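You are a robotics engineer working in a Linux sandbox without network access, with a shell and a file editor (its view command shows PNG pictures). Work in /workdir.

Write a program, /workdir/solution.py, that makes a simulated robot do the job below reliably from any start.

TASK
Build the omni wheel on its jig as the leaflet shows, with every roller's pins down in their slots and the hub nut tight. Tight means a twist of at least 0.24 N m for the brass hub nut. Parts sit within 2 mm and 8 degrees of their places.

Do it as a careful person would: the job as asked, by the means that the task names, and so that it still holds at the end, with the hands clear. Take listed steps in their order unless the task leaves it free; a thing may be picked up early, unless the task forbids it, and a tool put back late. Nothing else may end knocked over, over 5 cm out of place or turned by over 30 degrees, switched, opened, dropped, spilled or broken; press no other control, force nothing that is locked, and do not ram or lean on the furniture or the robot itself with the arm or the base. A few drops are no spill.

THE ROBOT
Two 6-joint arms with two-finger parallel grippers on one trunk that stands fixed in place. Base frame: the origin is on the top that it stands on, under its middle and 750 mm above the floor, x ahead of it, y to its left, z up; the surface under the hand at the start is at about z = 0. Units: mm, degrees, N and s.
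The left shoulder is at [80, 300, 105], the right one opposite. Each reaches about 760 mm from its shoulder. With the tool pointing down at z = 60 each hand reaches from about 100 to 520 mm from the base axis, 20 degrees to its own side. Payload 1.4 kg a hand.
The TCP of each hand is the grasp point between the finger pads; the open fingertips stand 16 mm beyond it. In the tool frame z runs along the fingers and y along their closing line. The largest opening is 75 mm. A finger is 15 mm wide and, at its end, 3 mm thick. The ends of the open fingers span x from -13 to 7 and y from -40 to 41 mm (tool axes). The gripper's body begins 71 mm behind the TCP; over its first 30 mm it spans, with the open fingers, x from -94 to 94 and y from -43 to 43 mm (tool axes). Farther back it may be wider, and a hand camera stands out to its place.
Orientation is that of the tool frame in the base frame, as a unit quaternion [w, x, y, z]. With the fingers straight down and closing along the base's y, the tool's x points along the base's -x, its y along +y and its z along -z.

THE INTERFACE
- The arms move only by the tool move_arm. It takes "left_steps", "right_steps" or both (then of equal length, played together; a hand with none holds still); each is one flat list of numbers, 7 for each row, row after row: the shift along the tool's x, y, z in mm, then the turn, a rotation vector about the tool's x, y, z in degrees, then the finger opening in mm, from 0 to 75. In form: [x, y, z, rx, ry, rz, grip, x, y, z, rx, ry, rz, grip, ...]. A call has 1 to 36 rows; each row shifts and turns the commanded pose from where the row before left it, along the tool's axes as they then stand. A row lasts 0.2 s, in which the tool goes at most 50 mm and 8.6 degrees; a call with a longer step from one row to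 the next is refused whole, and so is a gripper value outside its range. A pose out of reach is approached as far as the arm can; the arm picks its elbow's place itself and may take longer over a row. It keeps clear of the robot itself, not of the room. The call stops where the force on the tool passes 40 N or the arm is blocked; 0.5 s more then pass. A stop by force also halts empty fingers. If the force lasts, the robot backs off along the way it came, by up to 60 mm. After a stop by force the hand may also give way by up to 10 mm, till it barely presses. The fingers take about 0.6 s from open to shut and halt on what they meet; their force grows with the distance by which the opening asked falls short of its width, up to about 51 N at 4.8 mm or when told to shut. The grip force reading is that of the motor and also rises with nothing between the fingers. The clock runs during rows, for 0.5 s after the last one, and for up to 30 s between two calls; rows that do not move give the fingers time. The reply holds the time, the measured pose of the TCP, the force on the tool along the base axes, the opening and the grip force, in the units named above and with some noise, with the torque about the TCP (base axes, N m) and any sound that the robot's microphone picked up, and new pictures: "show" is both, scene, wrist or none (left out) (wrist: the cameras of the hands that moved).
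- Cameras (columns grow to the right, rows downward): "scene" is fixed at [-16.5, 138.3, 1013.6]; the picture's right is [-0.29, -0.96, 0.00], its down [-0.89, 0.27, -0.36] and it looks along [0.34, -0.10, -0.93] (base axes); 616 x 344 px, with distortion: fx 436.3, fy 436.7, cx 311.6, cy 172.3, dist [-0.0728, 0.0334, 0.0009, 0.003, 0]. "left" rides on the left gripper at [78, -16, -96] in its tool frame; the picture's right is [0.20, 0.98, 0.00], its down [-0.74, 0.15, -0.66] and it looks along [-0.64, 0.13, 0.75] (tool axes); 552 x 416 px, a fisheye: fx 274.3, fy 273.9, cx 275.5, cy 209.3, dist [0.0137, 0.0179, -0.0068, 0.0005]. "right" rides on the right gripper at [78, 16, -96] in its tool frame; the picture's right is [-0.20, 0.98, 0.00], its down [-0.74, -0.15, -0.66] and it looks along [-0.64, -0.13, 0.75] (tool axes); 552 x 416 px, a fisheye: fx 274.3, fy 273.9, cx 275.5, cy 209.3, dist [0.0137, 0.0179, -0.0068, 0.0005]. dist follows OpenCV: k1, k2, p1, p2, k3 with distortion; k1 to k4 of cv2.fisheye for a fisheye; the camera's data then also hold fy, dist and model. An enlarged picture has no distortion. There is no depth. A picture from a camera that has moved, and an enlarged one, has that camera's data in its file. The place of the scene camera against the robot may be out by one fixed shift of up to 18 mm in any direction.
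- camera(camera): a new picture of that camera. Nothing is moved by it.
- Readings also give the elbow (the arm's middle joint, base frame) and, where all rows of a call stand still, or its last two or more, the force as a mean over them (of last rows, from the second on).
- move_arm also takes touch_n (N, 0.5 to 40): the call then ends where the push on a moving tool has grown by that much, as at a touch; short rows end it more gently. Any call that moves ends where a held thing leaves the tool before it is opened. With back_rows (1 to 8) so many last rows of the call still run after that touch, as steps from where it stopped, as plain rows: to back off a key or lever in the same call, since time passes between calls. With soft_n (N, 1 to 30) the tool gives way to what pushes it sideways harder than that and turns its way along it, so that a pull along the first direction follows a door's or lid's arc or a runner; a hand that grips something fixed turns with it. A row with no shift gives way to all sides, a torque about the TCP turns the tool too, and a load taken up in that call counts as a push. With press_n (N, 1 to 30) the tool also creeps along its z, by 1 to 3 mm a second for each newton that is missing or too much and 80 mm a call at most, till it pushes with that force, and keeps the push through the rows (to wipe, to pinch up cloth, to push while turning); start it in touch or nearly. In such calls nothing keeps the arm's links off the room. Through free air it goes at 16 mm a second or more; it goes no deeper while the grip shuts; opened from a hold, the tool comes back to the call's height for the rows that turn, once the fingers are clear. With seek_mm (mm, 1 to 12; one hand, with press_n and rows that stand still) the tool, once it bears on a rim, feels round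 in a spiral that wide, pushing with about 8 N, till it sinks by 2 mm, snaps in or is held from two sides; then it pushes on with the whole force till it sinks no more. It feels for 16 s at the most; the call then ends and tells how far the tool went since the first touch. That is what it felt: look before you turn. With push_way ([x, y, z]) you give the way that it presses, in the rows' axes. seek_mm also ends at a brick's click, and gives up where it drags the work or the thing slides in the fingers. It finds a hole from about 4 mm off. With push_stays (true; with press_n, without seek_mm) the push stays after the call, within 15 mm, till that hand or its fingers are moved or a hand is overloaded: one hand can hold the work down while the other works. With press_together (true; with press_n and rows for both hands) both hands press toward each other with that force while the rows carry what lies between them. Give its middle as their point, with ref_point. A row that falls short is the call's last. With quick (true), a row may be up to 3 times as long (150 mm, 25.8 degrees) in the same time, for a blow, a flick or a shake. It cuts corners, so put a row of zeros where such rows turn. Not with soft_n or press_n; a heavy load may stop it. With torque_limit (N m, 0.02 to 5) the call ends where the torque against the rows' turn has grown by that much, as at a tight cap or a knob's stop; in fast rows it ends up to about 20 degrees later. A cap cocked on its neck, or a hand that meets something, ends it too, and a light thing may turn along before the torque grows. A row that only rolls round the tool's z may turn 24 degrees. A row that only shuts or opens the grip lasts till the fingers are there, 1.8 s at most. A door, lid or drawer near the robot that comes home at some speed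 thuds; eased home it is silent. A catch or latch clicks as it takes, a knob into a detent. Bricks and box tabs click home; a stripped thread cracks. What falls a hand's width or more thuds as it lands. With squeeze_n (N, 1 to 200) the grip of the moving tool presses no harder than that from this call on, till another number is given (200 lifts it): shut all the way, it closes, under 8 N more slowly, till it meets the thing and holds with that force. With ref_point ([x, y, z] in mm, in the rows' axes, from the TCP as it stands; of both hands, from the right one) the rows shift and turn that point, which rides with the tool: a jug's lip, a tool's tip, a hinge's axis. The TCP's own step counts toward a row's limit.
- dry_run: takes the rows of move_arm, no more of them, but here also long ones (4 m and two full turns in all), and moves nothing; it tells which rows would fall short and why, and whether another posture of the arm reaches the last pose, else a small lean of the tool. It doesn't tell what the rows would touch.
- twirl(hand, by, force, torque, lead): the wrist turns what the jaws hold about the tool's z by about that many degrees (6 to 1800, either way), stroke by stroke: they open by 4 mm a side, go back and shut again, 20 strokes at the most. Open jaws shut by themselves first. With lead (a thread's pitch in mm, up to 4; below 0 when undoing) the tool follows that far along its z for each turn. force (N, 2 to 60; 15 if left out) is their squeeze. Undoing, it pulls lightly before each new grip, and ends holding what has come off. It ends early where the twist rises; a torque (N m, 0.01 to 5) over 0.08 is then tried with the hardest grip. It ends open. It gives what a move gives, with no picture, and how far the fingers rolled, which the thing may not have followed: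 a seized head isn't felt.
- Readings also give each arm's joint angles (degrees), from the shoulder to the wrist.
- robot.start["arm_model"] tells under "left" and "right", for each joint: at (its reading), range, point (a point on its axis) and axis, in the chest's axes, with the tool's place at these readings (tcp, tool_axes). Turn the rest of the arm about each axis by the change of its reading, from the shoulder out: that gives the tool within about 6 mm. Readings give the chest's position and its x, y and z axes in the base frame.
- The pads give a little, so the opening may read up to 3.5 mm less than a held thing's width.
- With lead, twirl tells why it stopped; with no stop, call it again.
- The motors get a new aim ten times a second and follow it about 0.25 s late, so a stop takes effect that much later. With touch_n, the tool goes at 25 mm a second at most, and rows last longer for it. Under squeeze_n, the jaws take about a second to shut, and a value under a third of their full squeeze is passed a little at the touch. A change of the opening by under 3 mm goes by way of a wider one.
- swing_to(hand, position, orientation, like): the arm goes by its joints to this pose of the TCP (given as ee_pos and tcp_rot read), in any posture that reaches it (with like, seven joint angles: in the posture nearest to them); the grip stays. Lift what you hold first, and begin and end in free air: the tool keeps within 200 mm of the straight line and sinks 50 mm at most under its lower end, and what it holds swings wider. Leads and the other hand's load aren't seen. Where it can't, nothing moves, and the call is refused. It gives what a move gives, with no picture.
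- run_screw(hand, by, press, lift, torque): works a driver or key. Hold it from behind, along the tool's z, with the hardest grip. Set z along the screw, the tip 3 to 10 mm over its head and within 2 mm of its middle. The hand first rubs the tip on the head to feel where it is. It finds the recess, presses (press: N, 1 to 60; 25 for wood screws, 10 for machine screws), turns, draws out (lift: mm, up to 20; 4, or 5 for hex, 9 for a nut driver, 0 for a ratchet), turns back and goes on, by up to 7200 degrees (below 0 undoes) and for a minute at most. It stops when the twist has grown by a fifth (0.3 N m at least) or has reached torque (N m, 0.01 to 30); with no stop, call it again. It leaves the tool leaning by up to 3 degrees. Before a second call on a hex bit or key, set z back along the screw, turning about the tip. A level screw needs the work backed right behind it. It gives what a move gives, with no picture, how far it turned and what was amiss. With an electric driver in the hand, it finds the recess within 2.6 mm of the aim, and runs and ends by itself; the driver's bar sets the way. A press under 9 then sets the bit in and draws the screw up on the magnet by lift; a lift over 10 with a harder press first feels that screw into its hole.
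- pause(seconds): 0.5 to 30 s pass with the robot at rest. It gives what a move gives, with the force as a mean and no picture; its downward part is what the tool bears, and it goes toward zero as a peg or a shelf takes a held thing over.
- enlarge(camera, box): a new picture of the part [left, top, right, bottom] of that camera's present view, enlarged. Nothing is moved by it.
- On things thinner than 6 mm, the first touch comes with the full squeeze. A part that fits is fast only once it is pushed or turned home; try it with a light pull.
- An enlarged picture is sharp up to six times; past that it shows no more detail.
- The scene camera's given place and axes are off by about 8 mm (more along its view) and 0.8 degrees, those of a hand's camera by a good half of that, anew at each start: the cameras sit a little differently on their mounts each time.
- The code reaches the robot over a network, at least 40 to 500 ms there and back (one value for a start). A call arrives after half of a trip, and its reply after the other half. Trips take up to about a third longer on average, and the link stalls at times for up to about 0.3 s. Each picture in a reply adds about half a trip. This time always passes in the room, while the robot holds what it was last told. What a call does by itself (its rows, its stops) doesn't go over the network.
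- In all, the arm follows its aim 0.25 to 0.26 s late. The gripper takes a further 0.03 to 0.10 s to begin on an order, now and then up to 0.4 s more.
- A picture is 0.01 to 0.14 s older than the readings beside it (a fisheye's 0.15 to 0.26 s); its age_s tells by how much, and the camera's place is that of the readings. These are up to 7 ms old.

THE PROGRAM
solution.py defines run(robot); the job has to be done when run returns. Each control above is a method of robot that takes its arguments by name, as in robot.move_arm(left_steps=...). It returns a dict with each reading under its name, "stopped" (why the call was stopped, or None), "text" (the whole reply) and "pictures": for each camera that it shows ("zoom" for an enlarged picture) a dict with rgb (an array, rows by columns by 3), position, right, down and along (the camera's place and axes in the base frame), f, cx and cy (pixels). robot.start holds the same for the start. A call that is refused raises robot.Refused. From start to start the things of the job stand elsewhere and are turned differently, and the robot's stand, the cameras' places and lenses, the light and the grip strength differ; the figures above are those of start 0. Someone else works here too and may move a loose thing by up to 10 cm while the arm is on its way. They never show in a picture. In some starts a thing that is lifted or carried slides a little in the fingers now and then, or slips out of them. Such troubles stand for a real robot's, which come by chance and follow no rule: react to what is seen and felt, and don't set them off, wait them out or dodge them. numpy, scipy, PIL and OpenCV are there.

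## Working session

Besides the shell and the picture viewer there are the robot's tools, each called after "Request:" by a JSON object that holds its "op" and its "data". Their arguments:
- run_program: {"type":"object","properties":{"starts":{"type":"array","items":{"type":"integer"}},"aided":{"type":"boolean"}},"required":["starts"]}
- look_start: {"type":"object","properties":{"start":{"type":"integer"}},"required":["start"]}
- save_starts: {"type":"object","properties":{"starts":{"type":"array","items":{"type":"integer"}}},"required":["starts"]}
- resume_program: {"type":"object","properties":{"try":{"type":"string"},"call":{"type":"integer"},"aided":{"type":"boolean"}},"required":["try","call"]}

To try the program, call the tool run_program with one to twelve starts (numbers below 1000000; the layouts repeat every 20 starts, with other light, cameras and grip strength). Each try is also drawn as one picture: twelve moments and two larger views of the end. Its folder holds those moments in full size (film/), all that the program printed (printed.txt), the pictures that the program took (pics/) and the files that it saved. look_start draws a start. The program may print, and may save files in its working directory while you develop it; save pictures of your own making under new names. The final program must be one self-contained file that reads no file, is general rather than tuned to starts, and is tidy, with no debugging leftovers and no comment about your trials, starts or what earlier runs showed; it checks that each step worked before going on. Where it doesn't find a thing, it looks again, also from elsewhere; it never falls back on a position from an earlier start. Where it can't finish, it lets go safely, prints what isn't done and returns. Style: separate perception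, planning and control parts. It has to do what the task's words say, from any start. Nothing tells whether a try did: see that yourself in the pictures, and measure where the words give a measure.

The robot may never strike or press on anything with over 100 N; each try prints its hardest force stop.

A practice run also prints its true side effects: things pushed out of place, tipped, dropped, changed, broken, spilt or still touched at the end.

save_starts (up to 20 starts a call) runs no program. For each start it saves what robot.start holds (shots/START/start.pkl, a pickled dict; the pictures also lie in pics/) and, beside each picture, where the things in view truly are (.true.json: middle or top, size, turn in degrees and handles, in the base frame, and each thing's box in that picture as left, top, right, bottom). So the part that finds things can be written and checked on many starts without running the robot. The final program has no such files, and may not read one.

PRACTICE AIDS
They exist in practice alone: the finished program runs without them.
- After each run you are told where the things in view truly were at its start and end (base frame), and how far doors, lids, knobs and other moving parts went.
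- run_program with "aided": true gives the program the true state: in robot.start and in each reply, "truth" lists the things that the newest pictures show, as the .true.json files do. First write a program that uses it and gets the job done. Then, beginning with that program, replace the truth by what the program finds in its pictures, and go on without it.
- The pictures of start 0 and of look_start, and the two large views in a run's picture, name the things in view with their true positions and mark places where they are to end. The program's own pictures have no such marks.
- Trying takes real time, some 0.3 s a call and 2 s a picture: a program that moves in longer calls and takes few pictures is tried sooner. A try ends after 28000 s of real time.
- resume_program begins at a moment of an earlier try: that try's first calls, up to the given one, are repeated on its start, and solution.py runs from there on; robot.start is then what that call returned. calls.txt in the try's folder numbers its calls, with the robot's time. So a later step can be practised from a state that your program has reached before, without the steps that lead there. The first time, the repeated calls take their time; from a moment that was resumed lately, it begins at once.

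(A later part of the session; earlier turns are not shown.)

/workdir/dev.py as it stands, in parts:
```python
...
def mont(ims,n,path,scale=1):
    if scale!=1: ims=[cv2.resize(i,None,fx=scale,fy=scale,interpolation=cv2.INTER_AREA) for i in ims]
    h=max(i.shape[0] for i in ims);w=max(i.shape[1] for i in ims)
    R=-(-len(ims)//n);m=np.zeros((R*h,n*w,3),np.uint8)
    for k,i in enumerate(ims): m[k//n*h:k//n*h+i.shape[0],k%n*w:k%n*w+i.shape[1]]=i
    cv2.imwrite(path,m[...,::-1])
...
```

```bash
cd /workdir && cat src/c_view.py src/d_find.py
```

```text
# =============================================================================
# Perception: pictures, and fitting a drawing to them
# =============================================================================


class View:
    """One picture with its camera's data."""

    def __init__(self, picture):
        self.rgb = np.ascontiguousarray(picture["rgb"], np.uint8)
        self.size = np.array(self.rgb.shape[1::-1])
        self.f = np.array([picture["f"], picture.get("fy", picture["f"])], float)
        self.centre = np.array([picture["cx"], picture["cy"]], float)
        self.fisheye = picture["dist"] if picture.get("model") == "fisheye" else None
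        axes = np.array([picture["right"], picture["down"], picture["along"]], float).T
        self.read = pose(picture["position"], Rotation.from_matrix(axes).as_matrix())
        self.tone = cv2.GaussianBlur(16 * np.sqrt(self.rgb.astype(np.float32) + 6), (0, 0), 0.6)
        self.hidden = np.zeros(self.rgb.shape[:2], np.uint8)

    def _bend(self, angle):
        return 1 + sum(k * angle ** (2 * i + 2) for i, k in enumerate(self.fisheye))

    def project(self, P):
        P = np.asarray(P, float)
        if self.fisheye is None:
            return P[..., :2] / np.maximum(P[..., 2:], 1.0) * self.f + self.centre
        angle = np.arctan2(norm(P[..., :2], axis=-1, keepdims=True), P[..., 2:])
        angle = np.minimum(angle, 1.6)
        return unit(P[..., :2]) * angle * self._bend(angle) * self.f + self.centre

    def ray(self, pixel):
        xy = (np.asarray(pixel, float) - self.centre) / self.f
        if self.fisheye is None:
            return unit(np.concatenate([xy, np.ones_like(xy[..., :1])], -1))
        angle = bent = norm(xy, axis=-1, keepdims=True)
        for _ in range(6):
            angle = bent / self._bend(angle)
        return np.concatenate([unit(xy) * np.sin(angle), np.cos(angle)], -1)

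    def shows(self, pixels, hidden=None):
        ij = np.clip(np.rint(pixels), 0, self.size - 1).astype(int)
        inside = ((pixels > 2) & (pixels < self.size - 3)).all(-1)
        mask = self.hidden if hidden is None else self.hidden | hidden
        return inside & (mask[ij[..., 1], ij[..., 0]] == 0)

    def silhouette(self, shape, T, grow=0):
        """The mask of a part at pose T in the camera's frame, grown by so many pixels."""
        mask = np.zeros_like(self.hidden)
        for outline, z0, z1 in shape.prisms:
            ends = [self.project(apply(T, np.c_[outline, np.full(len(outline), z)]))
                    for z in (z0, z1)]
            low, high = np.int32(np.clip(ends, -5000, 5000))
            walls = np.stack([low, np.roll(low, 1, 0), np.roll(high, 1, 0), high], 1)
            for face in (low, high, *walls):
                cv2.fillPoly(mask, [np.ascontiguousarray(face)], 1)
        return grown(mask, grow)


def grown(mask, pixels):
    size = 2 * int(pixels) + 1
    return cv2.dilate(np.uint8(mask), cv2.getStructuringElement(cv2.MORPH_ELLIPSE, (size, size)))


def sample(image, pixels):
    xy = np.float32(pixels)
    return cv2.remap(image, xy[..., 0], xy[..., 1], cv2.INTER_LINEAR,
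                     borderMode=cv2.BORDER_REPLICATE)


def drawn_edges(view, shape, T, hidden=None):
    """The part's edge points in sight, their pixels and their normals in the picture."""
    P, D, outline = shape.visible(inv(T)[:3, 3])
    pixels = view.project(apply(T, P))
    along = unit(view.project(apply(T, P + 0.1 * D)) - pixels)
    keep = view.shows(pixels, hidden)
    return P[keep], pixels[keep], (along[:, ::-1] * [1, -1])[keep], outline[keep]


def edges_across(view, pixels, normals, reach):
    """Along each normal: the offsets of the picture's edges, and how clear each is (0 to 1)."""
    s = np.arange(-reach - 1.5, reach + 1.6, 0.5)
    lines = pixels[:, None] + normals[:, None] * s[:, None]
    along = (normals[:, ::-1] * [1, -1])[:, None]
    profile = sum(sample(view.tone, lines + k * along) for k in (-2, -1, 0, 1, 2)) / 5
    slope = norm(profile[:, 4:] - profile[:, :-4], axis=2)
    a, b, c = slope[:, :-2], slope[:, 1:-1], slope[:, 2:]
    nearby = cv2.dilate(b, np.ones((1, 15), np.uint8))
    peak = (b > a) & (b >= c) & (b > 3.5) & (b > 0.3 * nearby)
    offset = s[3:-3] + 0.25 * (c - a) / np.maximum(2 * b - a - c, 1e-6) * peak
    return offset, peak * b ** 2 / (b ** 2 + 12.0 ** 2)


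class Fit:
    """A part's pose in a camera's frame, and the share of its edges that the picture bears out."""

    def __init__(self, T, support=0.0, count=0):
        self.T, self.support, self.count = T, support, count


def fit_shape(view, shape, T, slack=3.0, hidden=None, tilt=5.0):
    """Pulls the drawing from pose T, up to about slack mm off, onto the picture's edges."""
    start = T
    reach = max(3.0, slack * view.f[0] / max(T[2, 3], 30.0))
    prior = np.diag([1 / (3 * slack) ** 2] * 3 + [1 / tilt ** 2] * 2 + [1 / 8.0 ** 2])
    reaches = [*np.geomspace(reach, 3.0, 1 + int(np.log(reach / 3) / 0.4)), 3.0, 2.0]
    for reach in reaches:
        P, pixels, normals, outline = drawn_edges(view, shape, T, hidden)
        if len(P) < 20:
            return Fit(T)
        offsets, clear = edges_across(view, pixels, normals, np.ceil(reach))
        width, rows = reach / 2.5, np.arange(len(P))
        for _ in range(4):
            X = apply(T, P)
            now = view.project(X)
            gaps = offsets - ((now - pixels) * normals).sum(1)[:, None]
            scores = clear * np.exp(-0.5 * (gaps / width) ** 2)
            best = scores.argmax(1)
            gap, weight = gaps[rows, best], scores[rows, best] / (1.0 + 2 * width) ** 2
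            pull = np.stack([((view.project(X + 0.01 * axis) - now) * normals).sum(1) * 100
                             for axis in T[:3, :3].T], 1)
            J = np.c_[pull, np.radians(np.cross(P, pull))]
            if not shape.period:
                J[:, 5] = 0
            back = inv(T) @ start
            step = np.linalg.solve((J.T * weight) @ J + prior,
                                   (J.T * weight) @ gap + prior @ np.r_[back[:3, 3], rotvec(back)])
            T = T @ pose(step[:3], rot(step[3:]))
    found = (abs(gap) < 1.0) & (clear[rows, best] > 0)
    return Fit(T, found[outline].mean() if outline.any() else 0.0, int(found.sum()))


def edge_responses(view, spread):
    """For eight directions: how clear an edge of that direction lies near each pixel."""
    tone = cv2.GaussianBlur(view.tone, (0, 0), 0.7)
    gx, gy = (cv2.Sobel(tone, cv2.CV_32F, *d, scale=0.25) for d in ((1, 0), (0, 1)))
    xx, xy, yy = (gx * gx).sum(2), (gx * gy).sum(2), (gy * gy).sum(2)
    angle, clear = np.arctan2(2 * xy, xx - yy) / 2, (xx + yy) / (xx + yy + 10.0 ** 2)
    disc = cv2.getStructuringElement(cv2.MORPH_ELLIPSE, (2 * int(spread) + 1,) * 2)
    maps = np.array([cv2.GaussianBlur(cv2.dilate(clear * np.cos(angle - k * np.pi / 8) ** 12, disc),
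                                      (0, 0), spread / 2) for k in range(8)])
    return maps - 0.6 * maps.mean(0)


def search_shape(view, shape, T, span, turns, hidden=None, step=2.5, keep=3):
    """Slides and turns an upright part in its plane round pose T; the likeliest poses."""
    responses = edge_responses(view, max(1.0, 0.7 * step * view.f[0] / norm(T[:3, 3])))
    line = np.arange(-span, span + 0.1, step)
    shifts = np.array([(x, y, 0.0) for x in line for y in line if np.hypot(x, y) <= span + step])
    found = []
    for angle in turns:
        base = T @ spin(angle)
        P, D, outline = shape.visible(inv(base)[:3, 3])
        pick = np.flatnonzero(outline)[::max(1, outline.sum() // 130)]
        X = apply(base, P[pick]) + (shifts @ T[:3, :3].T)[:, None]
        pixels = view.project(X)
        along = view.project(X + D[pick] @ base[:3, :3].T) - pixels
        sector = np.rint(np.arctan2(along[..., 0], -along[..., 1]) * 8 / np.pi).astype(int) % 8
        ij = np.clip(np.rint(pixels), 0, view.size - 1).astype(int)
        seen = view.shows(pixels, hidden)
        score = (responses[sector, ij[..., 1], ij[..., 0]] * seen).sum(1)
        score /= np.maximum(seen.sum(1), 0.7 * len(pick))
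        found += [(score[k], angle, shifts[k]) for k in np.argsort(-score)[:4]]
    chosen = []
    for score, angle, shift in sorted(found, key=lambda item: -item[0]):
        if all(norm(shift - s) > 2.5 * step or abs(wrap(angle - a, 60)) > 9 for a, s in chosen):
            chosen.append((angle, shift))
    return [T @ spin(angle, shift) for angle, shift in chosen[:keep]]


# =============================================================================
# Perception: the robot's own fingers
# =============================================================================


def hand_mask(view, mount, width, margin):
    """What the gripper hides from its camera, with a margin in mm."""
    mask = np.zeros_like(view.hidden)
    solids = [np.array([(x, y, z) for x in (-94, 17) for y in (-46, 46) for z in (-62, -90)])]
    for side in (-1, 1):
        levels = finger_levels(width, side)
        solids += [np.vstack(pair) for pair in zip(levels, levels[1:])]
    for corners in solids:
        pixels = np.clip(view.project(apply(inv(mount), corners)), -20000, 20000)
        cv2.fillConvexPoly(mask, cv2.convexHull(np.int32(pixels)), 1)
    return grown(mask, 1 + margin * view.f[0] / 120)


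def apex_point(side, width):
    return np.array([APEX[0], side * (width / 2 + APEX[1]), APEX[2]])


def find_fingertip(view, mount, side, width):
    """The ray to a fingertip, which is dark before the table; None if it isn't clear."""
    middle = apex_point(side, width)
    back = unit(np.cross((middle - mount[:3, 3]) * [1, 0, 1], [0, 1, 0]))
    s = np.arange(-16, 16, 0.1)
    grid = middle + s[:, None, None] * back + s[None, :, None] * np.array([0.0, 1.0, 0.0])
    light = sample(view.rgb, view.project(apply(inv(mount), grid))).max(2)
    dark = light < np.percentile(light, [2, 65]).mean()
    _, labels, boxes, _ = cv2.connectedComponentsWithStats(np.uint8(dark))
    for k, (_, top, _, height, _) in list(enumerate(boxes))[1:]:
        if top > 0 and top + height == len(s) and height > 40:
            near, farther = (np.flatnonzero(labels[top + row] == k) for row in (15, 40))
            if 30 <= len(near) <= 58 and 38 <= len(farther) <= 95:
                return unit(apply(inv(mount), grid[top, near].mean(0)))
    return None


def fit_mount(mount, sightings):
    """The camera's pose on the tool from (side, width, ray) of fingertips, and the worst miss."""
    def moved(x):
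        return pose(mount[:3, 3] + x[:3], rot(x[3:]) @ mount[:3, :3])

    def misses(x):
        tips = apply(inv(moved(x)), [apex_point(side, width) for side, width, _ in sightings])
        rays = np.array([ray for _, _, ray in sightings])
        return np.r_[(tips - rays * norm(tips, axis=1)[:, None]).ravel(), 0.2 * x[3:]]

    x = np.zeros(6)
    for _ in range(4):
        x -= np.linalg.lstsq(jacobian(misses, x), misses(x), rcond=None)[0]
    return moved(x), abs(misses(x)).max()
```

```bash
cd /workdir && cat src/e_kin.py src/g_arm.py src/z_dev.py src/x4.py dev.py
```

```text
# =============================================================================
# Planning: an arm's kinematics, corrected by what its camera sees
# =============================================================================

JOINTS = [0, 1, 3, 4, 5, 6]  # the readings' third joint doesn't exist on this arm
BASE, SHOULDER, ELBOW, PITCH, SWAY, ROLL = range(6)
ELBOW_STRAIGHT = 14.0


class Chain:
    """The arm as its readings have it."""

    def __init__(self, model, chest):
        self.home = np.array(model["at"])[JOINTS]
        self.points = np.array(model["point"])[JOINTS] + chest
        self.axes = unit(np.array(model["axis"])[JOINTS])
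        self.low, self.high = np.array(model["range"], float)[JOINTS].T
        self.low[ELBOW] = ELBOW_STRAIGHT + 3
        axes = Rotation.from_matrix(np.array(model["tool_axes"]).T).as_matrix()
        self.home_tool = pose(np.array(model["tcp"]) + chest, axes)
        self.foot = self.points[BASE] * [1, 1, 0]

    def links(self, q):
        """The tool's pose, and a point on each joint's axis and the axis."""
        T, points, axes = np.eye(4), [], []
        for point, axis, R in zip(self.points, self.axes, rot(self.axes * (q - self.home)[:, None])):
            points.append(apply(T, point))
            axes.append(T[:3, :3] @ axis)
            T = T @ pose(point - R @ point, R)
        return T @ self.home_tool, np.array(points), np.array(axes)

    def tool(self, q):
        return self.links(q)[0]

    def rates(self, q):
        """The tool's shift and turn for a degree of each joint."""
        T, points, axes = self.links(q)
        return np.vstack([np.radians(np.cross(axes, T[:3, 3] - points)).T, axes.T])


class Kinematics:
    """The arm as it truly stands. A Kalman filter learns its errors from parts that lie still."""

    # Joint zeros (6), sag of the three lifting joints, the stand's tilt (2) and height,
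    # and the shift (3) and turn (3) of the tool with its camera.
    SPREAD = [0.3, 1.5, 1.5, 3, 2, 2, 0.5, 0.5, 0.5, 0.7, 0.7, 3, 2, 2, 2, 0.4, 0.6, 0.4]

    def __init__(self, chain, mount):
        self.chain, self.mount = chain, mount
        self.state = np.zeros(len(self.SPREAD))
        self.cover = np.diag(np.square(self.SPREAD))
        self.marks = {}

    def tool(self, q, state=None):
        x = self.state if state is None else state
        T, points, axes = self.chain.links(q)
        levers = -np.cross(axes, apply(T, [-44, 0, -150]) - points)[:, 2] / 300
        T = self.chain.tool(q + x[:6] + np.r_[0, x[6:9], 0, 0] * levers)
        stand = pose(self.chain.foot + x[11] * UP, rot([x[9], x[10], 0])) @ pose(-self.chain.foot)
        return stand @ T @ pose(x[12:15], rot(x[15:18]))

    def camera(self, q, state=None):
        return self.tool(q, state) @ self.mount

    def joints(self, goal, near=None):
        """The readings at which the tool truly has that pose; None if it is out of reach."""
        chain = self.chain
        if near is None:
            way, side = bearing(goal[:3, 3] - chain.foot), chain.axes[BASE, 2]
            near = [side * way, 30, 80, 65, 90, side * wrap(way - bearing(-goal[:3, 0]))]
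        q = np.array(near, float)
        for _ in range(16):
            T = self.tool(q)
            miss = np.r_[goal[:3, 3] - T[:3, 3], rotvec(goal[:3, :3] @ T[:3, :3].T)]
            if abs(miss).max() < 0.02:
                return q
            step = np.linalg.lstsq(chain.rates(q + self.state[:6]), miss, rcond=None)[0]
            last, q = q, np.clip(q + step * min(1, 30 / abs(step).max()), chain.low, chain.high)
            if abs(q - last).max() < 1e-3:
                break
        return None

    def lifted(self, q, height, point=(0, 0, 12)):
        """The joints with that point of the tool raised by the shoulder alone."""
        q = np.array(q, float)
        goal = apply(self.tool(q), point)[2] + height
        for _ in range(4):
            q[SHOULDER] += (goal - apply(self.tool(q), point)[2]) / self.chain.rates(q)[2, SHOULDER]
        return q

    def _new_mark(self, name, T, floor):
        if name not in self.marks:
            self.marks[name] = len(self.state)
            self.state, self.cover = np.pad(self.state, (0, 4)), np.pad(self.cover, (0, 4))
        mark = slice(self.marks[name], self.marks[name] + 4)
        self.state[mark] = [T[0, 3], T[1, 3], np.mean(floor), bearing(T[:3, 0])]
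        self.cover[mark, :] = self.cover[:, mark] = 0
        self.cover[mark, mark] = np.diag(np.square([100, 100, 0.2 + np.ptp(floor) / 2, 30]))

    def learn(self, name, q, seen, floor, period):
        """Takes in a level part, seen at that pose in the camera; floor bounds its foot's height."""
        noise = np.diag(np.square([0.5, 0.5, 0.5, 0.15, 0.15, 0.15] if period else
                                  [0.6, 0.6, 0.7, 0.6, 0.6, 1e4]))

        def misses(x):
            T, mark = self.camera(q, x) @ seen, x[self.marks[name]:]
            turn = wrap(bearing(T[:3, 0]) - mark[3], 60)
            return np.r_[T[:3, 3] - mark[:3], np.degrees(T[:2, 2]), turn]

        for anew in (name not in self.marks, True):  # a part that doesn't agree has been moved
            if anew:
                self._new_mark(name, self.camera(q) @ seen, floor)
            x = self.state
            for _ in range(2):
                H = jacobian(misses, x)
                miss, S = misses(x) + H @ (self.state - x), H @ self.cover @ H.T + noise
                gain = self.cover @ H.T @ inv(S)
                x = self.state - gain @ miss
            if miss @ inv(S) @ miss < 30:
                self.state, self.cover = x, self.cover - gain @ S @ gain.T
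                return


# =============================================================================
# Control: one arm
# =============================================================================


class Trouble(Exception):
    """A step didn't work; it may be tried again."""


class Arm:
    """Drives an arm by its joints, whose friction makes each trail its aim by a learnt angle."""

    RUN_UP = np.array([2.0, 4.8, 3.4, -3.2, 3.0, 3.0])  # every precise stop is made from this side

    def __init__(self, robot, side):
        self.robot, self.side = robot, side
        self.chain = Chain(robot.start["arm_model"][side], np.array(robot.start["chest position"]))
        self.lag = {1: np.array([0.4, 0.9, 0.8, 0.8, 0.7, 0.7]),
                    -1: np.array([-0.4, -1.3, -0.7, -0.8, -0.7, -0.7])}
        self.breakaway = {1: np.array([1.2, 1.25, 0.9]), -1: np.array([1.2, 1.25, 0.9])}
        self._read(robot.pause(seconds=0.5))
        self.grip = float(np.clip(self.width, 0, 75))
        self.wide = View(robot.camera(camera=side)["pictures"][side])
        self.kin = Kinematics(self.chain, inv(self.chain.tool(self.q)) @ self.wide.read)
        self.finger_margin = 10.0
        self.reset_aim()

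    # --- readings

    def _read(self, reply):
        self.reply = reply
        q = np.array(reply[self.side + "_joint angles"])[JOINTS]
        J = self.chain.rates(q)[:3]  # the position has finer digits than the angles
        miss = reply[self.side + "_ee_pos"] - self.chain.tool(q)[:3, 3]
        self.q = q + J.T @ np.linalg.solve(J @ J.T + 16 * np.eye(3), miss)
        self.width = reply[self.side + "_grip_width"]

    @property
    def tool(self):
        return self.kin.tool(self.q)

    def _view(self, picture):
        view = View(picture)
        view.pose = self.kin.camera(self.q)
        view.hidden = hand_mask(view, self.kin.mount, self.width, self.finger_margin)
        return view

    def picture(self):
        return self._view(self.robot.camera(camera=self.side)["pictures"][self.side])

    def enlarged(self, points):
        """A picture that just takes in these points of the room."""
        X = apply(inv(self.kin.camera(self.q)), points)
        xy = np.clip(X[:, :2] / np.maximum(X[:, 2:], 20), -1.1, 1.1)
        xs, ys = np.linspace(xy.min(0), xy.max(0), 3).T
        grid = self.wide.project([[(x, y, 1) for x in xs] for y in ys])
        low = np.array([grid[:, 0, 0].max(), grid[0, :, 1].max()])
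        high = np.array([grid[:, 2, 0].min(), grid[2, :, 1].min()])
        half = np.maximum((high - low) / 2, 44)
        middle = np.clip((low + high) / 2, 20, self.wide.size - 20)
        box = np.r_[np.maximum(middle - half, 0), np.minimum(middle + half, self.wide.size)]
        reply = self.robot.enlarge(camera=self.side, box=[int(v) for v in box])
        return self._view(reply["pictures"]["zoom"])

    # --- moves

    def reset_aim(self):
        """Sets the aim to where the arm is, so that steps can be reckoned from it."""
        self.aim = np.clip(self.q, self.chain.low + 0.5, self.chain.high - 0.5)
        T = self.chain.tool(self.aim)
        self._read(self.robot.swing_to(
            hand=self.side, position=T[:3, 3].tolist(), like=np.insert(self.aim, 2, 0).tolist(),
            orientation=np.roll(Rotation.from_matrix(T[:3, :3]).as_quat(), 1).tolist()))
        self.settled = False

    def _send(self, rows, **options):
        self._read(self.robot.move_arm(**{self.side + "_steps": np.ravel(rows).tolist()}, **options))
        return self.reply["stopped"]

    def _back_out(self):
        """After a stop the aim isn't known: goes up by plain steps and sets it anew."""
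        T = self.chain.tool(self.q)
        up = T[:3, :3].T @ unit(UP - 0.6 * T[:3, 2]) * np.clip(125 - T[2, 3], 0, 70) / 6
        self._send([[*up, 0, 0, 0, self.grip]] * 6)
        self.reset_aim()

    def play(self, aims, still=2, **options):
        """Sends the aim through these joint angles, a row for each unless the step is too long."""
        rows, here = [], self.chain.tool(self.aim)
        for aim in aims:
            aim = np.clip(aim, self.chain.low + 0.5, self.chain.high - 0.5)
            whole = inv(here) @ self.chain.tool(aim)
            n = 1 + int(max(norm(whole[:3, 3]) / 36, norm(rotvec(whole)) / 7.2,
                            abs(aim - self.aim).max() / 9))
            for q in np.linspace(self.aim, aim, n + 1)[1:]:
                step = inv(here) @ self.chain.tool(q)
                here = here @ step
                if norm(step[:3, 3]) > 49 or norm(rotvec(step)) > 8.5:
                    half = pose(step[:3, 3] / 2, rot(rotvec(step) / 2))
                    rows.append([*half[:3, 3], *rotvec(half), self.grip])
                    step = inv(half) @ step
                rows.append([*step[:3, 3], *rotvec(step), self.grip])
            self.aim, self.settled = aim, False
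        rows += [[0, 0, 0, 0, 0, 0, self.grip]] * still
        for first in range(0, len(rows), 36):
            stopped = self._send(rows[first:first + 36], **options)
            if stopped:
                self._back_out()
                raise Trouble(f"the {self.side} arm stopped: {stopped}")

    def set_grip(self, opening, squeeze=None):
        self.grip = float(opening)
        self.play([], still=6 if squeeze else 2, **({"squeeze_n": squeeze} if squeeze else {}))

    def led(self, path):
        """Aims that lead each joint along the path by as much as it trails."""
        aims, last, lead = [], self.q, np.clip(self.aim - self.q, self.lag[-1], self.lag[1])
        for q in path:
            lead = np.select([q - last > 0.05, q - last < -0.05], [self.lag[1], self.lag[-1]], lead)
            aims.append(q + lead)
            last = q
        return aims

    def follow(self, path, **options):
        self.play(self.led(path), **options)

    def settle(self, q, via=()):
        """Comes to rest at q with every joint's friction and play taken up the same way."""
        ways = np.sign(self.RUN_UP)
        aim = q + np.where(ways > 0, self.lag[1], self.lag[-1])
        self.play(self.led(via) + [aim - self.RUN_UP * k for k in (1, 1, 2 / 3, 1 / 3, 0)])
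        for way in (1, -1):
            self.lag[way] += 0.6 * (ways == way) * np.clip(self.aim - self.q - self.lag[way], -1, 1)
        self.settled = True

    def swing_shoulder(self, angle, pace=0.7):
        """Raises or lowers the tool by the shoulder alone: friction holds the other joints."""
        aim = self.aim.copy()
        aim[SHOULDER] = angle + self.lag[1 if angle > self.q[SHOULDER] else -1][SHOULDER]
        self.play(np.linspace(self.aim, aim, 2 + int(abs(aim - self.aim).max() / pace))[1:])

    def tap_wrist(self, rest, turns):
        """Jogs the wrist's joints from rest by these small angles, with one short pulse."""
        ways = np.sign(turns)
        breakaway = np.where(ways > 0, self.breakaway[1], self.breakaway[-1])
        before, pulse, after = (np.r_[self.aim[:PITCH], rest + offset] for offset in
                                (0, ways * breakaway + turns / TAP_GAIN, turns))
        self.play([before, pulse, after])

    def learn_tap(self, wanted, got):
        for way in (1, -1):
            change = np.clip(0.4 * way * (wanted - got) / TAP_GAIN, -0.25, 0.25)
            self.breakaway[way] = np.clip(self.breakaway[way] + change * (way * wanted > 0), 0.4, 2.5)


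TAP_GAIN = 0.42



# ---- dev harness
import pickle as _pk, traceback as _tb
np.set_printoptions(precision=2, suppress=True, linewidth=170)
_run = run
class _Rec:
    def __init__(s, r): s._r = r; s.log = []; s.start = r.start; s.Refused = r.Refused; s.n = 0; s.t = 0; s.truth = r.start.get('truth')
    def __getattr__(s, name):
        def f(**k):
            try: r = getattr(s._r, name)(**k)
            except s.Refused as e: s.log.append((name, k, str(e))); raise
            c = dict(r); c['pictures'] = {n: {a: b for a, b in p.items() if a != 'rgb'} for n, p in r['pictures'].items()}
            s.log.append((name, k, c)); s.t = r.get('t', s.t)
            if r['pictures']: s.n += 1; s.truth = r.get('truth')
            extra = [l for l in r['text'].split('\n') if not l.startswith(('t:', 'left', 'right', 'chest', 'taken')) and 'times;' not in l]
            if extra: print('   !!', len(s.log), name, extra)
            return r
        return f
def dbg(*a): print(f'[c{len(_R.log)} p{_R.n} t{_R.t:.0f}]', *[round(float(x), 2) if isinstance(x, (float, np.floating)) else x for x in a])
def run(robot):
    global _R
    _R = _Rec(robot)
    try: _run(_R)
    except Exception: print(_tb.format_exc())
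    finally:
        if not getattr(robot, 'replay', 0): _pk.dump(({k: v for k, v in robot.start.items() if k != 'pictures'}, _R.log), open('rec.pkl', 'wb'))
        print(' ' * 3000)
def run(robot):
    for side,sg in (('left',1),('right',-1)):
        a=Arm(robot,side)
        def P(r,b,z=145,yaw=0): return pose(a.chain.foot+r*heading(b)+z*UP,rot([0,0,b+yaw])@DOWN)
        a.settle(a.kin.joints(P(230,-75*sg,130)))
        S=[]
        for w in (75,22):
            a.set_grip(w);v=a.enlarged(apply(a.tool,[[x,y,14] for x in (-20,30) for y in (-w/2-18,w/2+18)]))
            for s in (-1,1):
                r=find_fingertip(v,a.kin.mount,s,a.width)
                if r is not None: S.append((s,a.width,r))
        m,e=fit_mount(a.kin.mount,S);dbg(side,len(S),e,m[:3,3]-a.kin.mount[:3,3],rotvec(m@inv(a.kin.mount)))
        a.set_grip(75)
        for r,b in (((190,-55),(340,-40),(340,5),(190,20)) if sg>0 else ((340,60),(330,25),(200,25))):
            a.settle(a.kin.joints(P(r,b)));a.picture()
import pickle,cv2,numpy as np,glob,json
np.set_printoptions(precision=2,suppress=True,linewidth=170)
def mont(ims,n,path,scale=1):
    if scale!=1: ims=[cv2.resize(i,None,fx=scale,fy=scale,interpolation=cv2.INTER_AREA) for i in ims]
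    h=max(i.shape[0] for i in ims);w=max(i.shape[1] for i in ims)
    R=-(-len(ims)//n);m=np.zeros((R*h,n*w,3),np.uint8)
    for k,i in enumerate(ims): m[k//n*h:k//n*h+i.shape[0],k%n*w:k%n*w+i.shape[1]]=i
    cv2.imwrite(path,m[...,::-1])
def ld(p): return pickle.load(open(glob.glob(p)[0],'rb'))
def plot(series,title='',w=620,h=340,x=None):
    im=np.full((h,w,3),255,np.uint8);S=[np.array(s,float) for s in series];lo=min(s.min() for s in S);hi=max(s.max() for s in S)+1e-9
    st=10**np.floor(np.log10((hi-lo)/2));Y=lambda v:int(h-15-(v-lo)/(hi-lo)*(h-30))
    if (hi-lo)/st<5: st/=2
    for g in np.arange(np.ceil(lo/st)*st,hi,st): cv2.line(im,(40,Y(g)),(w,Y(g)),(220,220,220));cv2.putText(im,'%g'%round(g,3),(0,Y(g)+4),0,.4,(0,0,0))
    for s,c in zip(S,[(0,0,0),(220,0,0),(0,150,0),(0,0,220),(200,0,200),(0,170,170)]):
        p=np.array([[45+i*(w-55)/max(1,len(s)-1),Y(v)] for i,v in enumerate(s)],np.int32);cv2.polylines(im,[p],False,c,1,cv2.LINE_AA)
        for q in p: cv2.circle(im,tuple(q),2,c,-1)
    cv2.putText(im,title,(w-200,15),0,.5,(0,0,0));return im
```

```bash
cd /workdir && cat cad.py | head -60; ls runs/007_start8 runs/007_start8/pics; cat runs/007_start8/pics/*left.json | head -50; cat runs/007_start8/printed.txt | head -30
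```

```text
from dev import *
for f in ('a_geom','b_shape','c_view'): exec(open(f'src/{f}.py').read())
def spoke(g,slots,R=None,gap=None,w=None):
    R=R or g['R'];gap=gap or g['gap'];w=w or g['w']
    u,v=heading(30)[:2],heading(-60)[:2]
    neck=(gap+w*np.sin(np.pi/3))*2
    half=[[np.sqrt(g['Rb']**2-w*w),w],[neck,w]]
    if slots:
        a,b=g['Rr']-g['sw'],g['Rr']+g['sw']
        half+=[a*u+gap*v,a*u+g['sd']*v,b*u+g['sd']*v,b*u+gap*v]
    end=30-np.degrees(np.arcsin(gap/R))
    half+=[R*heading(a)[:2] for a in np.linspace(end,0,4)[:-1]]
    half=np.array(half)
    return np.vstack([half*[1,-1],[[R,0]],half[::-1]])
def spokes(S,g,phase,z0,z1,slots,**k):
    for plain,cut in zip(sixfold(spoke(g,False,**k),phase),sixfold(spoke(g,slots,**k),phase)):
        S.fill(plain,z0,z1-5 if slots else z1); S.fill(cut,z0,z1)
        S.rim(cut,z1,UP,False);S.rim(plain,z0,-UP,False);S.corners(plain[1:-1],z0,z1)
def hexpost(S,af,z0,z1,z2,af2):
    S.fill(hexagon(af),z0,z1);S.fill(hexagon(af2),z1,z2)
    S.rim(hexagon(af),z0,UP*0+1e-3*UP);S.corners(hexagon(af),z0,z1);S.rim(hexagon(af),z1,UP);S.rim(hexagon(af2),z2,UP)
def hexhole(S,af,z1):
    S.fill(hexagon(af),-1,z1+1,True);S.rim(hexagon(af)[::-1],z1,UP);S.rim(hexagon(af)[::-1],0,-UP)
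def build(name,g,cls=Shape):
    if name=='hub':
        S=cls(0,60,59);spokes(S,g,0,0,g['h'],True);S.disc(g['Rb'],0,g['hb']);hexpost(S,g['af'],g['hb'],g['z1'],g['z2'],g['af2']);S.disc(g['rs'],g['z2'],g['z3'])
    if name=='middle':
        S=cls(0,22,59);spokes(S,g,0,0,g['t'],False,R=g['R2'],gap=g['gap2'],w=g['w2']);spokes(S,g,30,g['z0'],g['h'],True);S.disc(g['Rb'],0,g['hb']);hexhole(S,g['af'],g['hb'])
    if name=='cover':
        S=cls(0,14,59);spokes(S,g,30,0,g['t'],False);S.disc(g['Rb'],0,g['hb']);hexhole(S,g['af'],g['hb'])
    if name=='wheel':
        S=cls(0,26,62);S.disc(g['R'],0,g['h']);S.spacing=.6;hexpost(S,g['af'],g['h'],g['z1'],g['z2'],g['af2'])
    return S
def overlay(view,shape,T,hidden=None,img=None,s=2,col=(0,255,0)):
    if img is None: img=cv2.resize(view.rgb,None,fx=s,fy=s,interpolation=cv2.INTER_CUBIC)
    P,px,n,o=drawn_edges(view,shape,T,hidden)
    for p,k in zip(px,o): cv2.circle(img,tuple(np.int32(np.rint(((p+.5)*s-.5)*8))),8 if s>1 else 4,col if k else (255,255,0),-1,cv2.LINE_AA,3)
    return img
G0=dict(R=59,Rb=21.5,w=3.5,gap=18,Rr=51,sw=2.6,sd=23)
GS=dict(hub=dict(G0,h=14,hb=14,af=18,z1=47,z2=49,af2=15,rs=4,z3=60),middle=dict(G0,t=3,z0=11,h=22,hb=22,af=18.6,R2=59,gap2=18,w2=3.5),
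  cover=dict(R=59,Rb=21.5,w=3.5,gap=18,t=3,hb=14,af=18.6),wheel=dict(R=61.5,h=14,af=10,z1=24,z2=26,af2=8))
from scipy.spatial import cKDTree
class Light(Shape):
    CELL=32
    def fill(s,*a,**k): pass
def bundle(name,g,views,Ts,fixed,reaches=(2.5,2,1.5,1,1,.7,.5,.4,.3,.3),bld=build):
    keys=[k for k in g if k not in fixed];g={k:v+(0 if k in fixed else .0013) for k,v in g.items()}
    for rmm in reaches:
        S=bld(name,g);tree=cKDTree(S.edges[:,:3])
        dP=np.array([(bld(name,dict(g,**{k:g[k]+1e-6}),Light).edges[:,:3]-S.edges[:,:3])*1e6 for k in keys])
        n=len(keys)+6*len(views);H=np.eye(n)*.05;b=np.zeros(n)
        for i,(v,T) in enumerate(zip(views,Ts)):
            P,px,nr,o=drawn_edges(v,S,T);d,ix=tree.query(P);m=d<1e-9;P,px,nr,ix=P[m],px[m],nr[m],ix[m]
            reach=max(2,rmm*v.f[0]/T[2,3]);off,cl=edges_across(v,px,nr,np.ceil(reach))
            sc=cl*np.exp(-.5*(off/(reach/2))**2);be=sc.argmax(1);r=np.arange(len(P));gap=off[r,be];w=sc[r,be]
            X=apply(T,P);pull=np.stack([((v.project(X+.01*a)-px)*nr).sum(1)*100 for a in T[:3,:3].T],1)
            J=np.zeros((len(P),n));J[:,:len(keys)]=(dP[:,ix]*pull).sum(2).T;J[:,len(keys)+6*i:len(keys)+6*i+6]=np.c_[pull,np.radians(np.cross(P,pull))]
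            H+=(J.T*w)@J;b+=(J.T*w)@gap
        s=np.linalg.solve(H,b)
        for k,x in zip(keys,s): g[k]+=x
runs/007_start8:
calls.txt
film
film.png
pics
printed.txt
solution.py

runs/007_start8/pics:
000_left.json
000_left.png
000_right.json
000_right.png
000_scene.json
000_scene.png
002_left.json
002_left.png
007_zoom.json
007_zoom.png
009_zoom.json
009_zoom.png
013_left.json
013_left.png
015_left.json
015_left.png
018_left.json
018_left.png
020_left.json
020_left.png
022_right.json
022_right.png
027_zoom.json
027_zoom.png
029_zoom.json
029_zoom.png
033_right.json
033_right.png
035_right.json
035_right.png
038_right.json
038_right.png
{"position": [320.5, 278.7, 211.2], "right": [-0.208, 0.9781, -0.0122], "down": [0.7413, 0.1658, 0.6504], "along": [0.6382, 0.1262, -0.7595], "f": 274.3, "cx": 275.5, "cy": 209.3, "fy": 273.9, "dist": [0.0137, 0.0179, -0.0068, 0.0005], "model": "fisheye", "age_s": 0.222}{"position": [320.6, 278.5, 211.2], "right": [-0.2075, 0.9781, -0.0126], "down": [0.7411, 0.1656, 0.6506], "along": [0.6385, 0.1256, -0.7593], "f": 274.3, "cx": 275.5, "cy": 209.3, "fy": 273.9, "dist": [0.0137, 0.0179, -0.0068, 0.0005], "model": "fisheye", "age_s": 0.217}{"position": [110.6, 197.2, 241.2], "right": [0.6885, 0.7252, 0.0055], "down": [0.5452, -0.5226, 0.6556], "along": [0.4783, -0.4483, -0.7551], "f": 274.3, "cx": 275.5, "cy": 209.3, "fy": 273.9, "dist": [0.0137, 0.0179, -0.0068, 0.0005], "model": "fisheye", "age_s": 0.232}{"position": [248.3, 119.9, 245.0], "right": [0.4755, 0.8797, 0.0001], "down": [0.6615, -0.3576, 0.6592], "along": [0.5799, -0.3134, -0.752], "f": 274.3, "cx": 275.5, "cy": 209.3, "fy": 273.9, "dist": [0.0137, 0.0179, -0.0068, 0.0005], "model": "fisheye", "age_s": 0.221}{"position": [321.2, 305.9, 242.3], "right": [-0.2897, 0.9571, -0.0001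], "down": [0.7161, 0.2168, 0.6634], "along": [0.635, 0.1922, -0.7482], "f": 274.3, "cx": 275.5, "cy": 209.3, "fy": 273.9, "dist": [0.0137, 0.0179, -0.0068, 0.0005], "model": "fisheye", "age_s": 0.241}{"position": [170.1, 323.2, 241.4], "right": [-0.5253, 0.8509, 0.0031], "down": [0.6464, 0.3966, 0.6519], "along": [0.5535, 0.3445, -0.7583], "f": 274.3, "cx": 275.5, "cy": 209.3, "fy": 273.9, "dist": [0.0137, 0.0179, -0.0068, 0.0005], "model": "fisheye", "age_s": 0.24}[c8 p3 t8] left 4 0.08 [ 3.14 -6.51 -5.9 ] [ 0.05 -0.   -0.21]
[c25 p10 t30] right 3 0.02 [-1.33  0.19 -4.1 ] [-0.09 -0.    0.03]
                                                                                                                                                                                                                                                                                                                                                                                                                                                                                                                                                                                                                                                                                                                                                                                                                                                                                                                                                                                                                                                                                                                                                                                                                                                                                                                                                                                                                                                                                                                                                                                                                                                                                                                                                                                                                                                                       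                                                                                                                                                                                                                                                                                                                                                                                                                                                                                                                                                                                                                                                                                                                                                                                                                                                                                                                                                                                                                                                                                                                                                                                                                                                 
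```

```bash
cd /workdir && ls shots/8 shots/8/pics; python3 - <<'E'
import json,glob
for s in range(20):
    D={}
    for f in glob.glob(f'shots/{s}/pics/*.true.json'):
        t=json.load(open(f))
        L=t if isinstance(t,list) else t.get('things',t)
        for o in L:
            if 'roller' not in o['name']: D[o['name']]=o.get('centre')
    print(s,{k.split()[-2]+k.split()[-1]:v for k,v in D.items() if len(k.split())>1})
E
```

```text
shots/8:
pics
start.pkl

shots/8/pics:
000_left.json
000_left.png
000_left.true.json
000_right.json
000_right.png
000_right.true.json
000_scene.json
000_scene.png
000_scene.true.json
0 {'wheeljig': [292.0, 58.0, 13.0], 'hubplate': [244.0, 321.0, 34.0], 'middleplate': [306.0, 449.0, 15.0], 'coverplate': [386.0, 315.0, 11.0]}
1 {'wheeljig': [372.0, 83.0, 13.0], 'hubplate': [230.0, 356.0, 34.0], 'middleplate': [317.0, 467.0, 15.0], 'coverplate': [367.0, 319.0, 11.0]}
2 {'wheeljig': [171.0, 116.0, 13.0], 'hubplate': [276.0, 360.0, 34.0], 'middleplate': [271.0, 503.0, 15.0], 'coverplate': [340.0, 128.0, 7.0]}
3 {'wheeljig': [215.0, 152.0, 13.0], 'hubplate': [288.0, 309.0, 34.0], 'middleplate': [340.0, 441.0, 15.0], 'coverplate': [430.0, 313.0, 11.0]}
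4 {'wheeljig': [181.0, 69.0, 13.0], 'hubplate': [238.0, 308.0, 34.0], 'middleplate': [314.0, 428.0, 15.0], 'coverplate': [378.0, 285.0, 11.0]}
5 {'wheeljig': [278.0, 130.0, 13.0], 'hubplate': [202.0, 360.0, 34.0], 'middleplate': [258.0, 491.0, 15.0], 'coverplate': [344.0, 360.0, 11.0]}
6 {'wheeljig': [233.0, 100.0, 13.0], 'hubplate': [253.0, 332.0, 34.0], 'middleplate': [322.0, 456.0, 15.0], 'coverplate': [394.0, 317.0, 11.0]}
7 {'wheeljig': [377.0, 87.0, 13.0], 'hubplate': [288.0, 309.0, 34.0], 'middleplate': [340.0, 441.0, 15.0], 'coverplate': [430.0, 313.0, 11.0], 'hubnut': [184.0, 193.0, 7.0]}
8 {'wheeljig': [168.0, 156.0, 13.0], 'hubplate': [259.0, 367.0, 34.0], 'middleplate': [317.0, 496.0, 15.0], 'coverplate': [401.0, 364.0, 11.0]}
9 {'wheeljig': [271.0, 62.0, 13.0], 'hubplate': [222.0, 312.0, 34.0], 'middleplate': [284.0, 439.0, 15.0], 'coverplate': [364.0, 305.0, 11.0], 'platestray': [299.0, 372.0, 21.0]}
10 {'wheeljig': [421.0, 56.0, 13.0], 'hubplate': [262.0, 306.0, 34.0], 'middleplate': [316.0, 437.0, 15.0], 'coverplate': [404.0, 308.0, 11.0]}
11 {'wheeljig': [182.0, 123.0, 13.0], 'hubplate': [288.0, 309.0, 34.0], 'middleplate': [340.0, 441.0, 15.0], 'coverplate': [430.0, 313.0, 11.0]}
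12 {'wheeljig': [335.0, 58.0, 13.0], 'hubplate': [229.0, 324.0, 34.0], 'middleplate': [317.0, 435.0, 15.0], 'coverplate': [365.0, 286.0, 11.0]}
13 {'wheeljig': [230.0, 70.0, 13.0], 'hubplate': [253.0, 336.0, 34.0], 'middleplate': [323.0, 459.0, 15.0], 'coverplate': [394.0, 320.0, 11.0]}
14 {'wheeljig': [424.0, 46.0, 13.0], 'hubplate': [283.0, 261.0, 34.0], 'middleplate': [335.0, 393.0, 15.0], 'coverplate': [425.0, 265.0, 11.0]}
15 {'wheeljig': [271.0, 166.0, 13.0], 'hubplate': [270.0, 356.0, 34.0], 'middleplate': [331.0, 485.0, 15.0], 'coverplate': [412.0, 351.0, 11.0]}
16 {'wheeljig': [160.0, 109.0, 13.0], 'hubplate': [219.0, 316.0, 34.0], 'middleplate': [274.0, 446.0, 15.0], 'coverplate': [361.0, 316.0, 11.0]}
17 {'wheeljig': [178.0, 70.0, 13.0], 'hubplate': [273.0, 339.0, 34.0], 'middleplate': [331.0, 468.0, 15.0], 'coverplate': [405.0, 104.0, 7.0]}
18 {'wheeljig': [359.0, 46.0, 13.0], 'hubplate': [262.0, 249.0, 34.0], 'middleplate': [313.0, 381.0, 15.0], 'coverplate': [404.0, 253.0, 11.0]}
19 {'wheeljig': [360.0, 71.0, 13.0], 'hubplate': [229.0, 320.0, 34.0], 'middleplate': [310.0, 436.0, 15.0], 'coverplate': [368.0, 291.0, 11.0]}
```

```bash
cd /workdir && python3 - <<'E'
from dev import *
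for nm,ss in (('a',(8,1,2,14)),('b',(5,7,15,17))):
  ims=[]
  for s in ss:
    fs=sorted(glob.glob(f'runs/007_start{s}/pics/*_left.png'))[2:]
    ims+=[cv2.imread(f)[...,::-1] for f in fs]
  mont(ims,4,f'v/s{nm}.png',.85)
E
```

```text
(no output)
```

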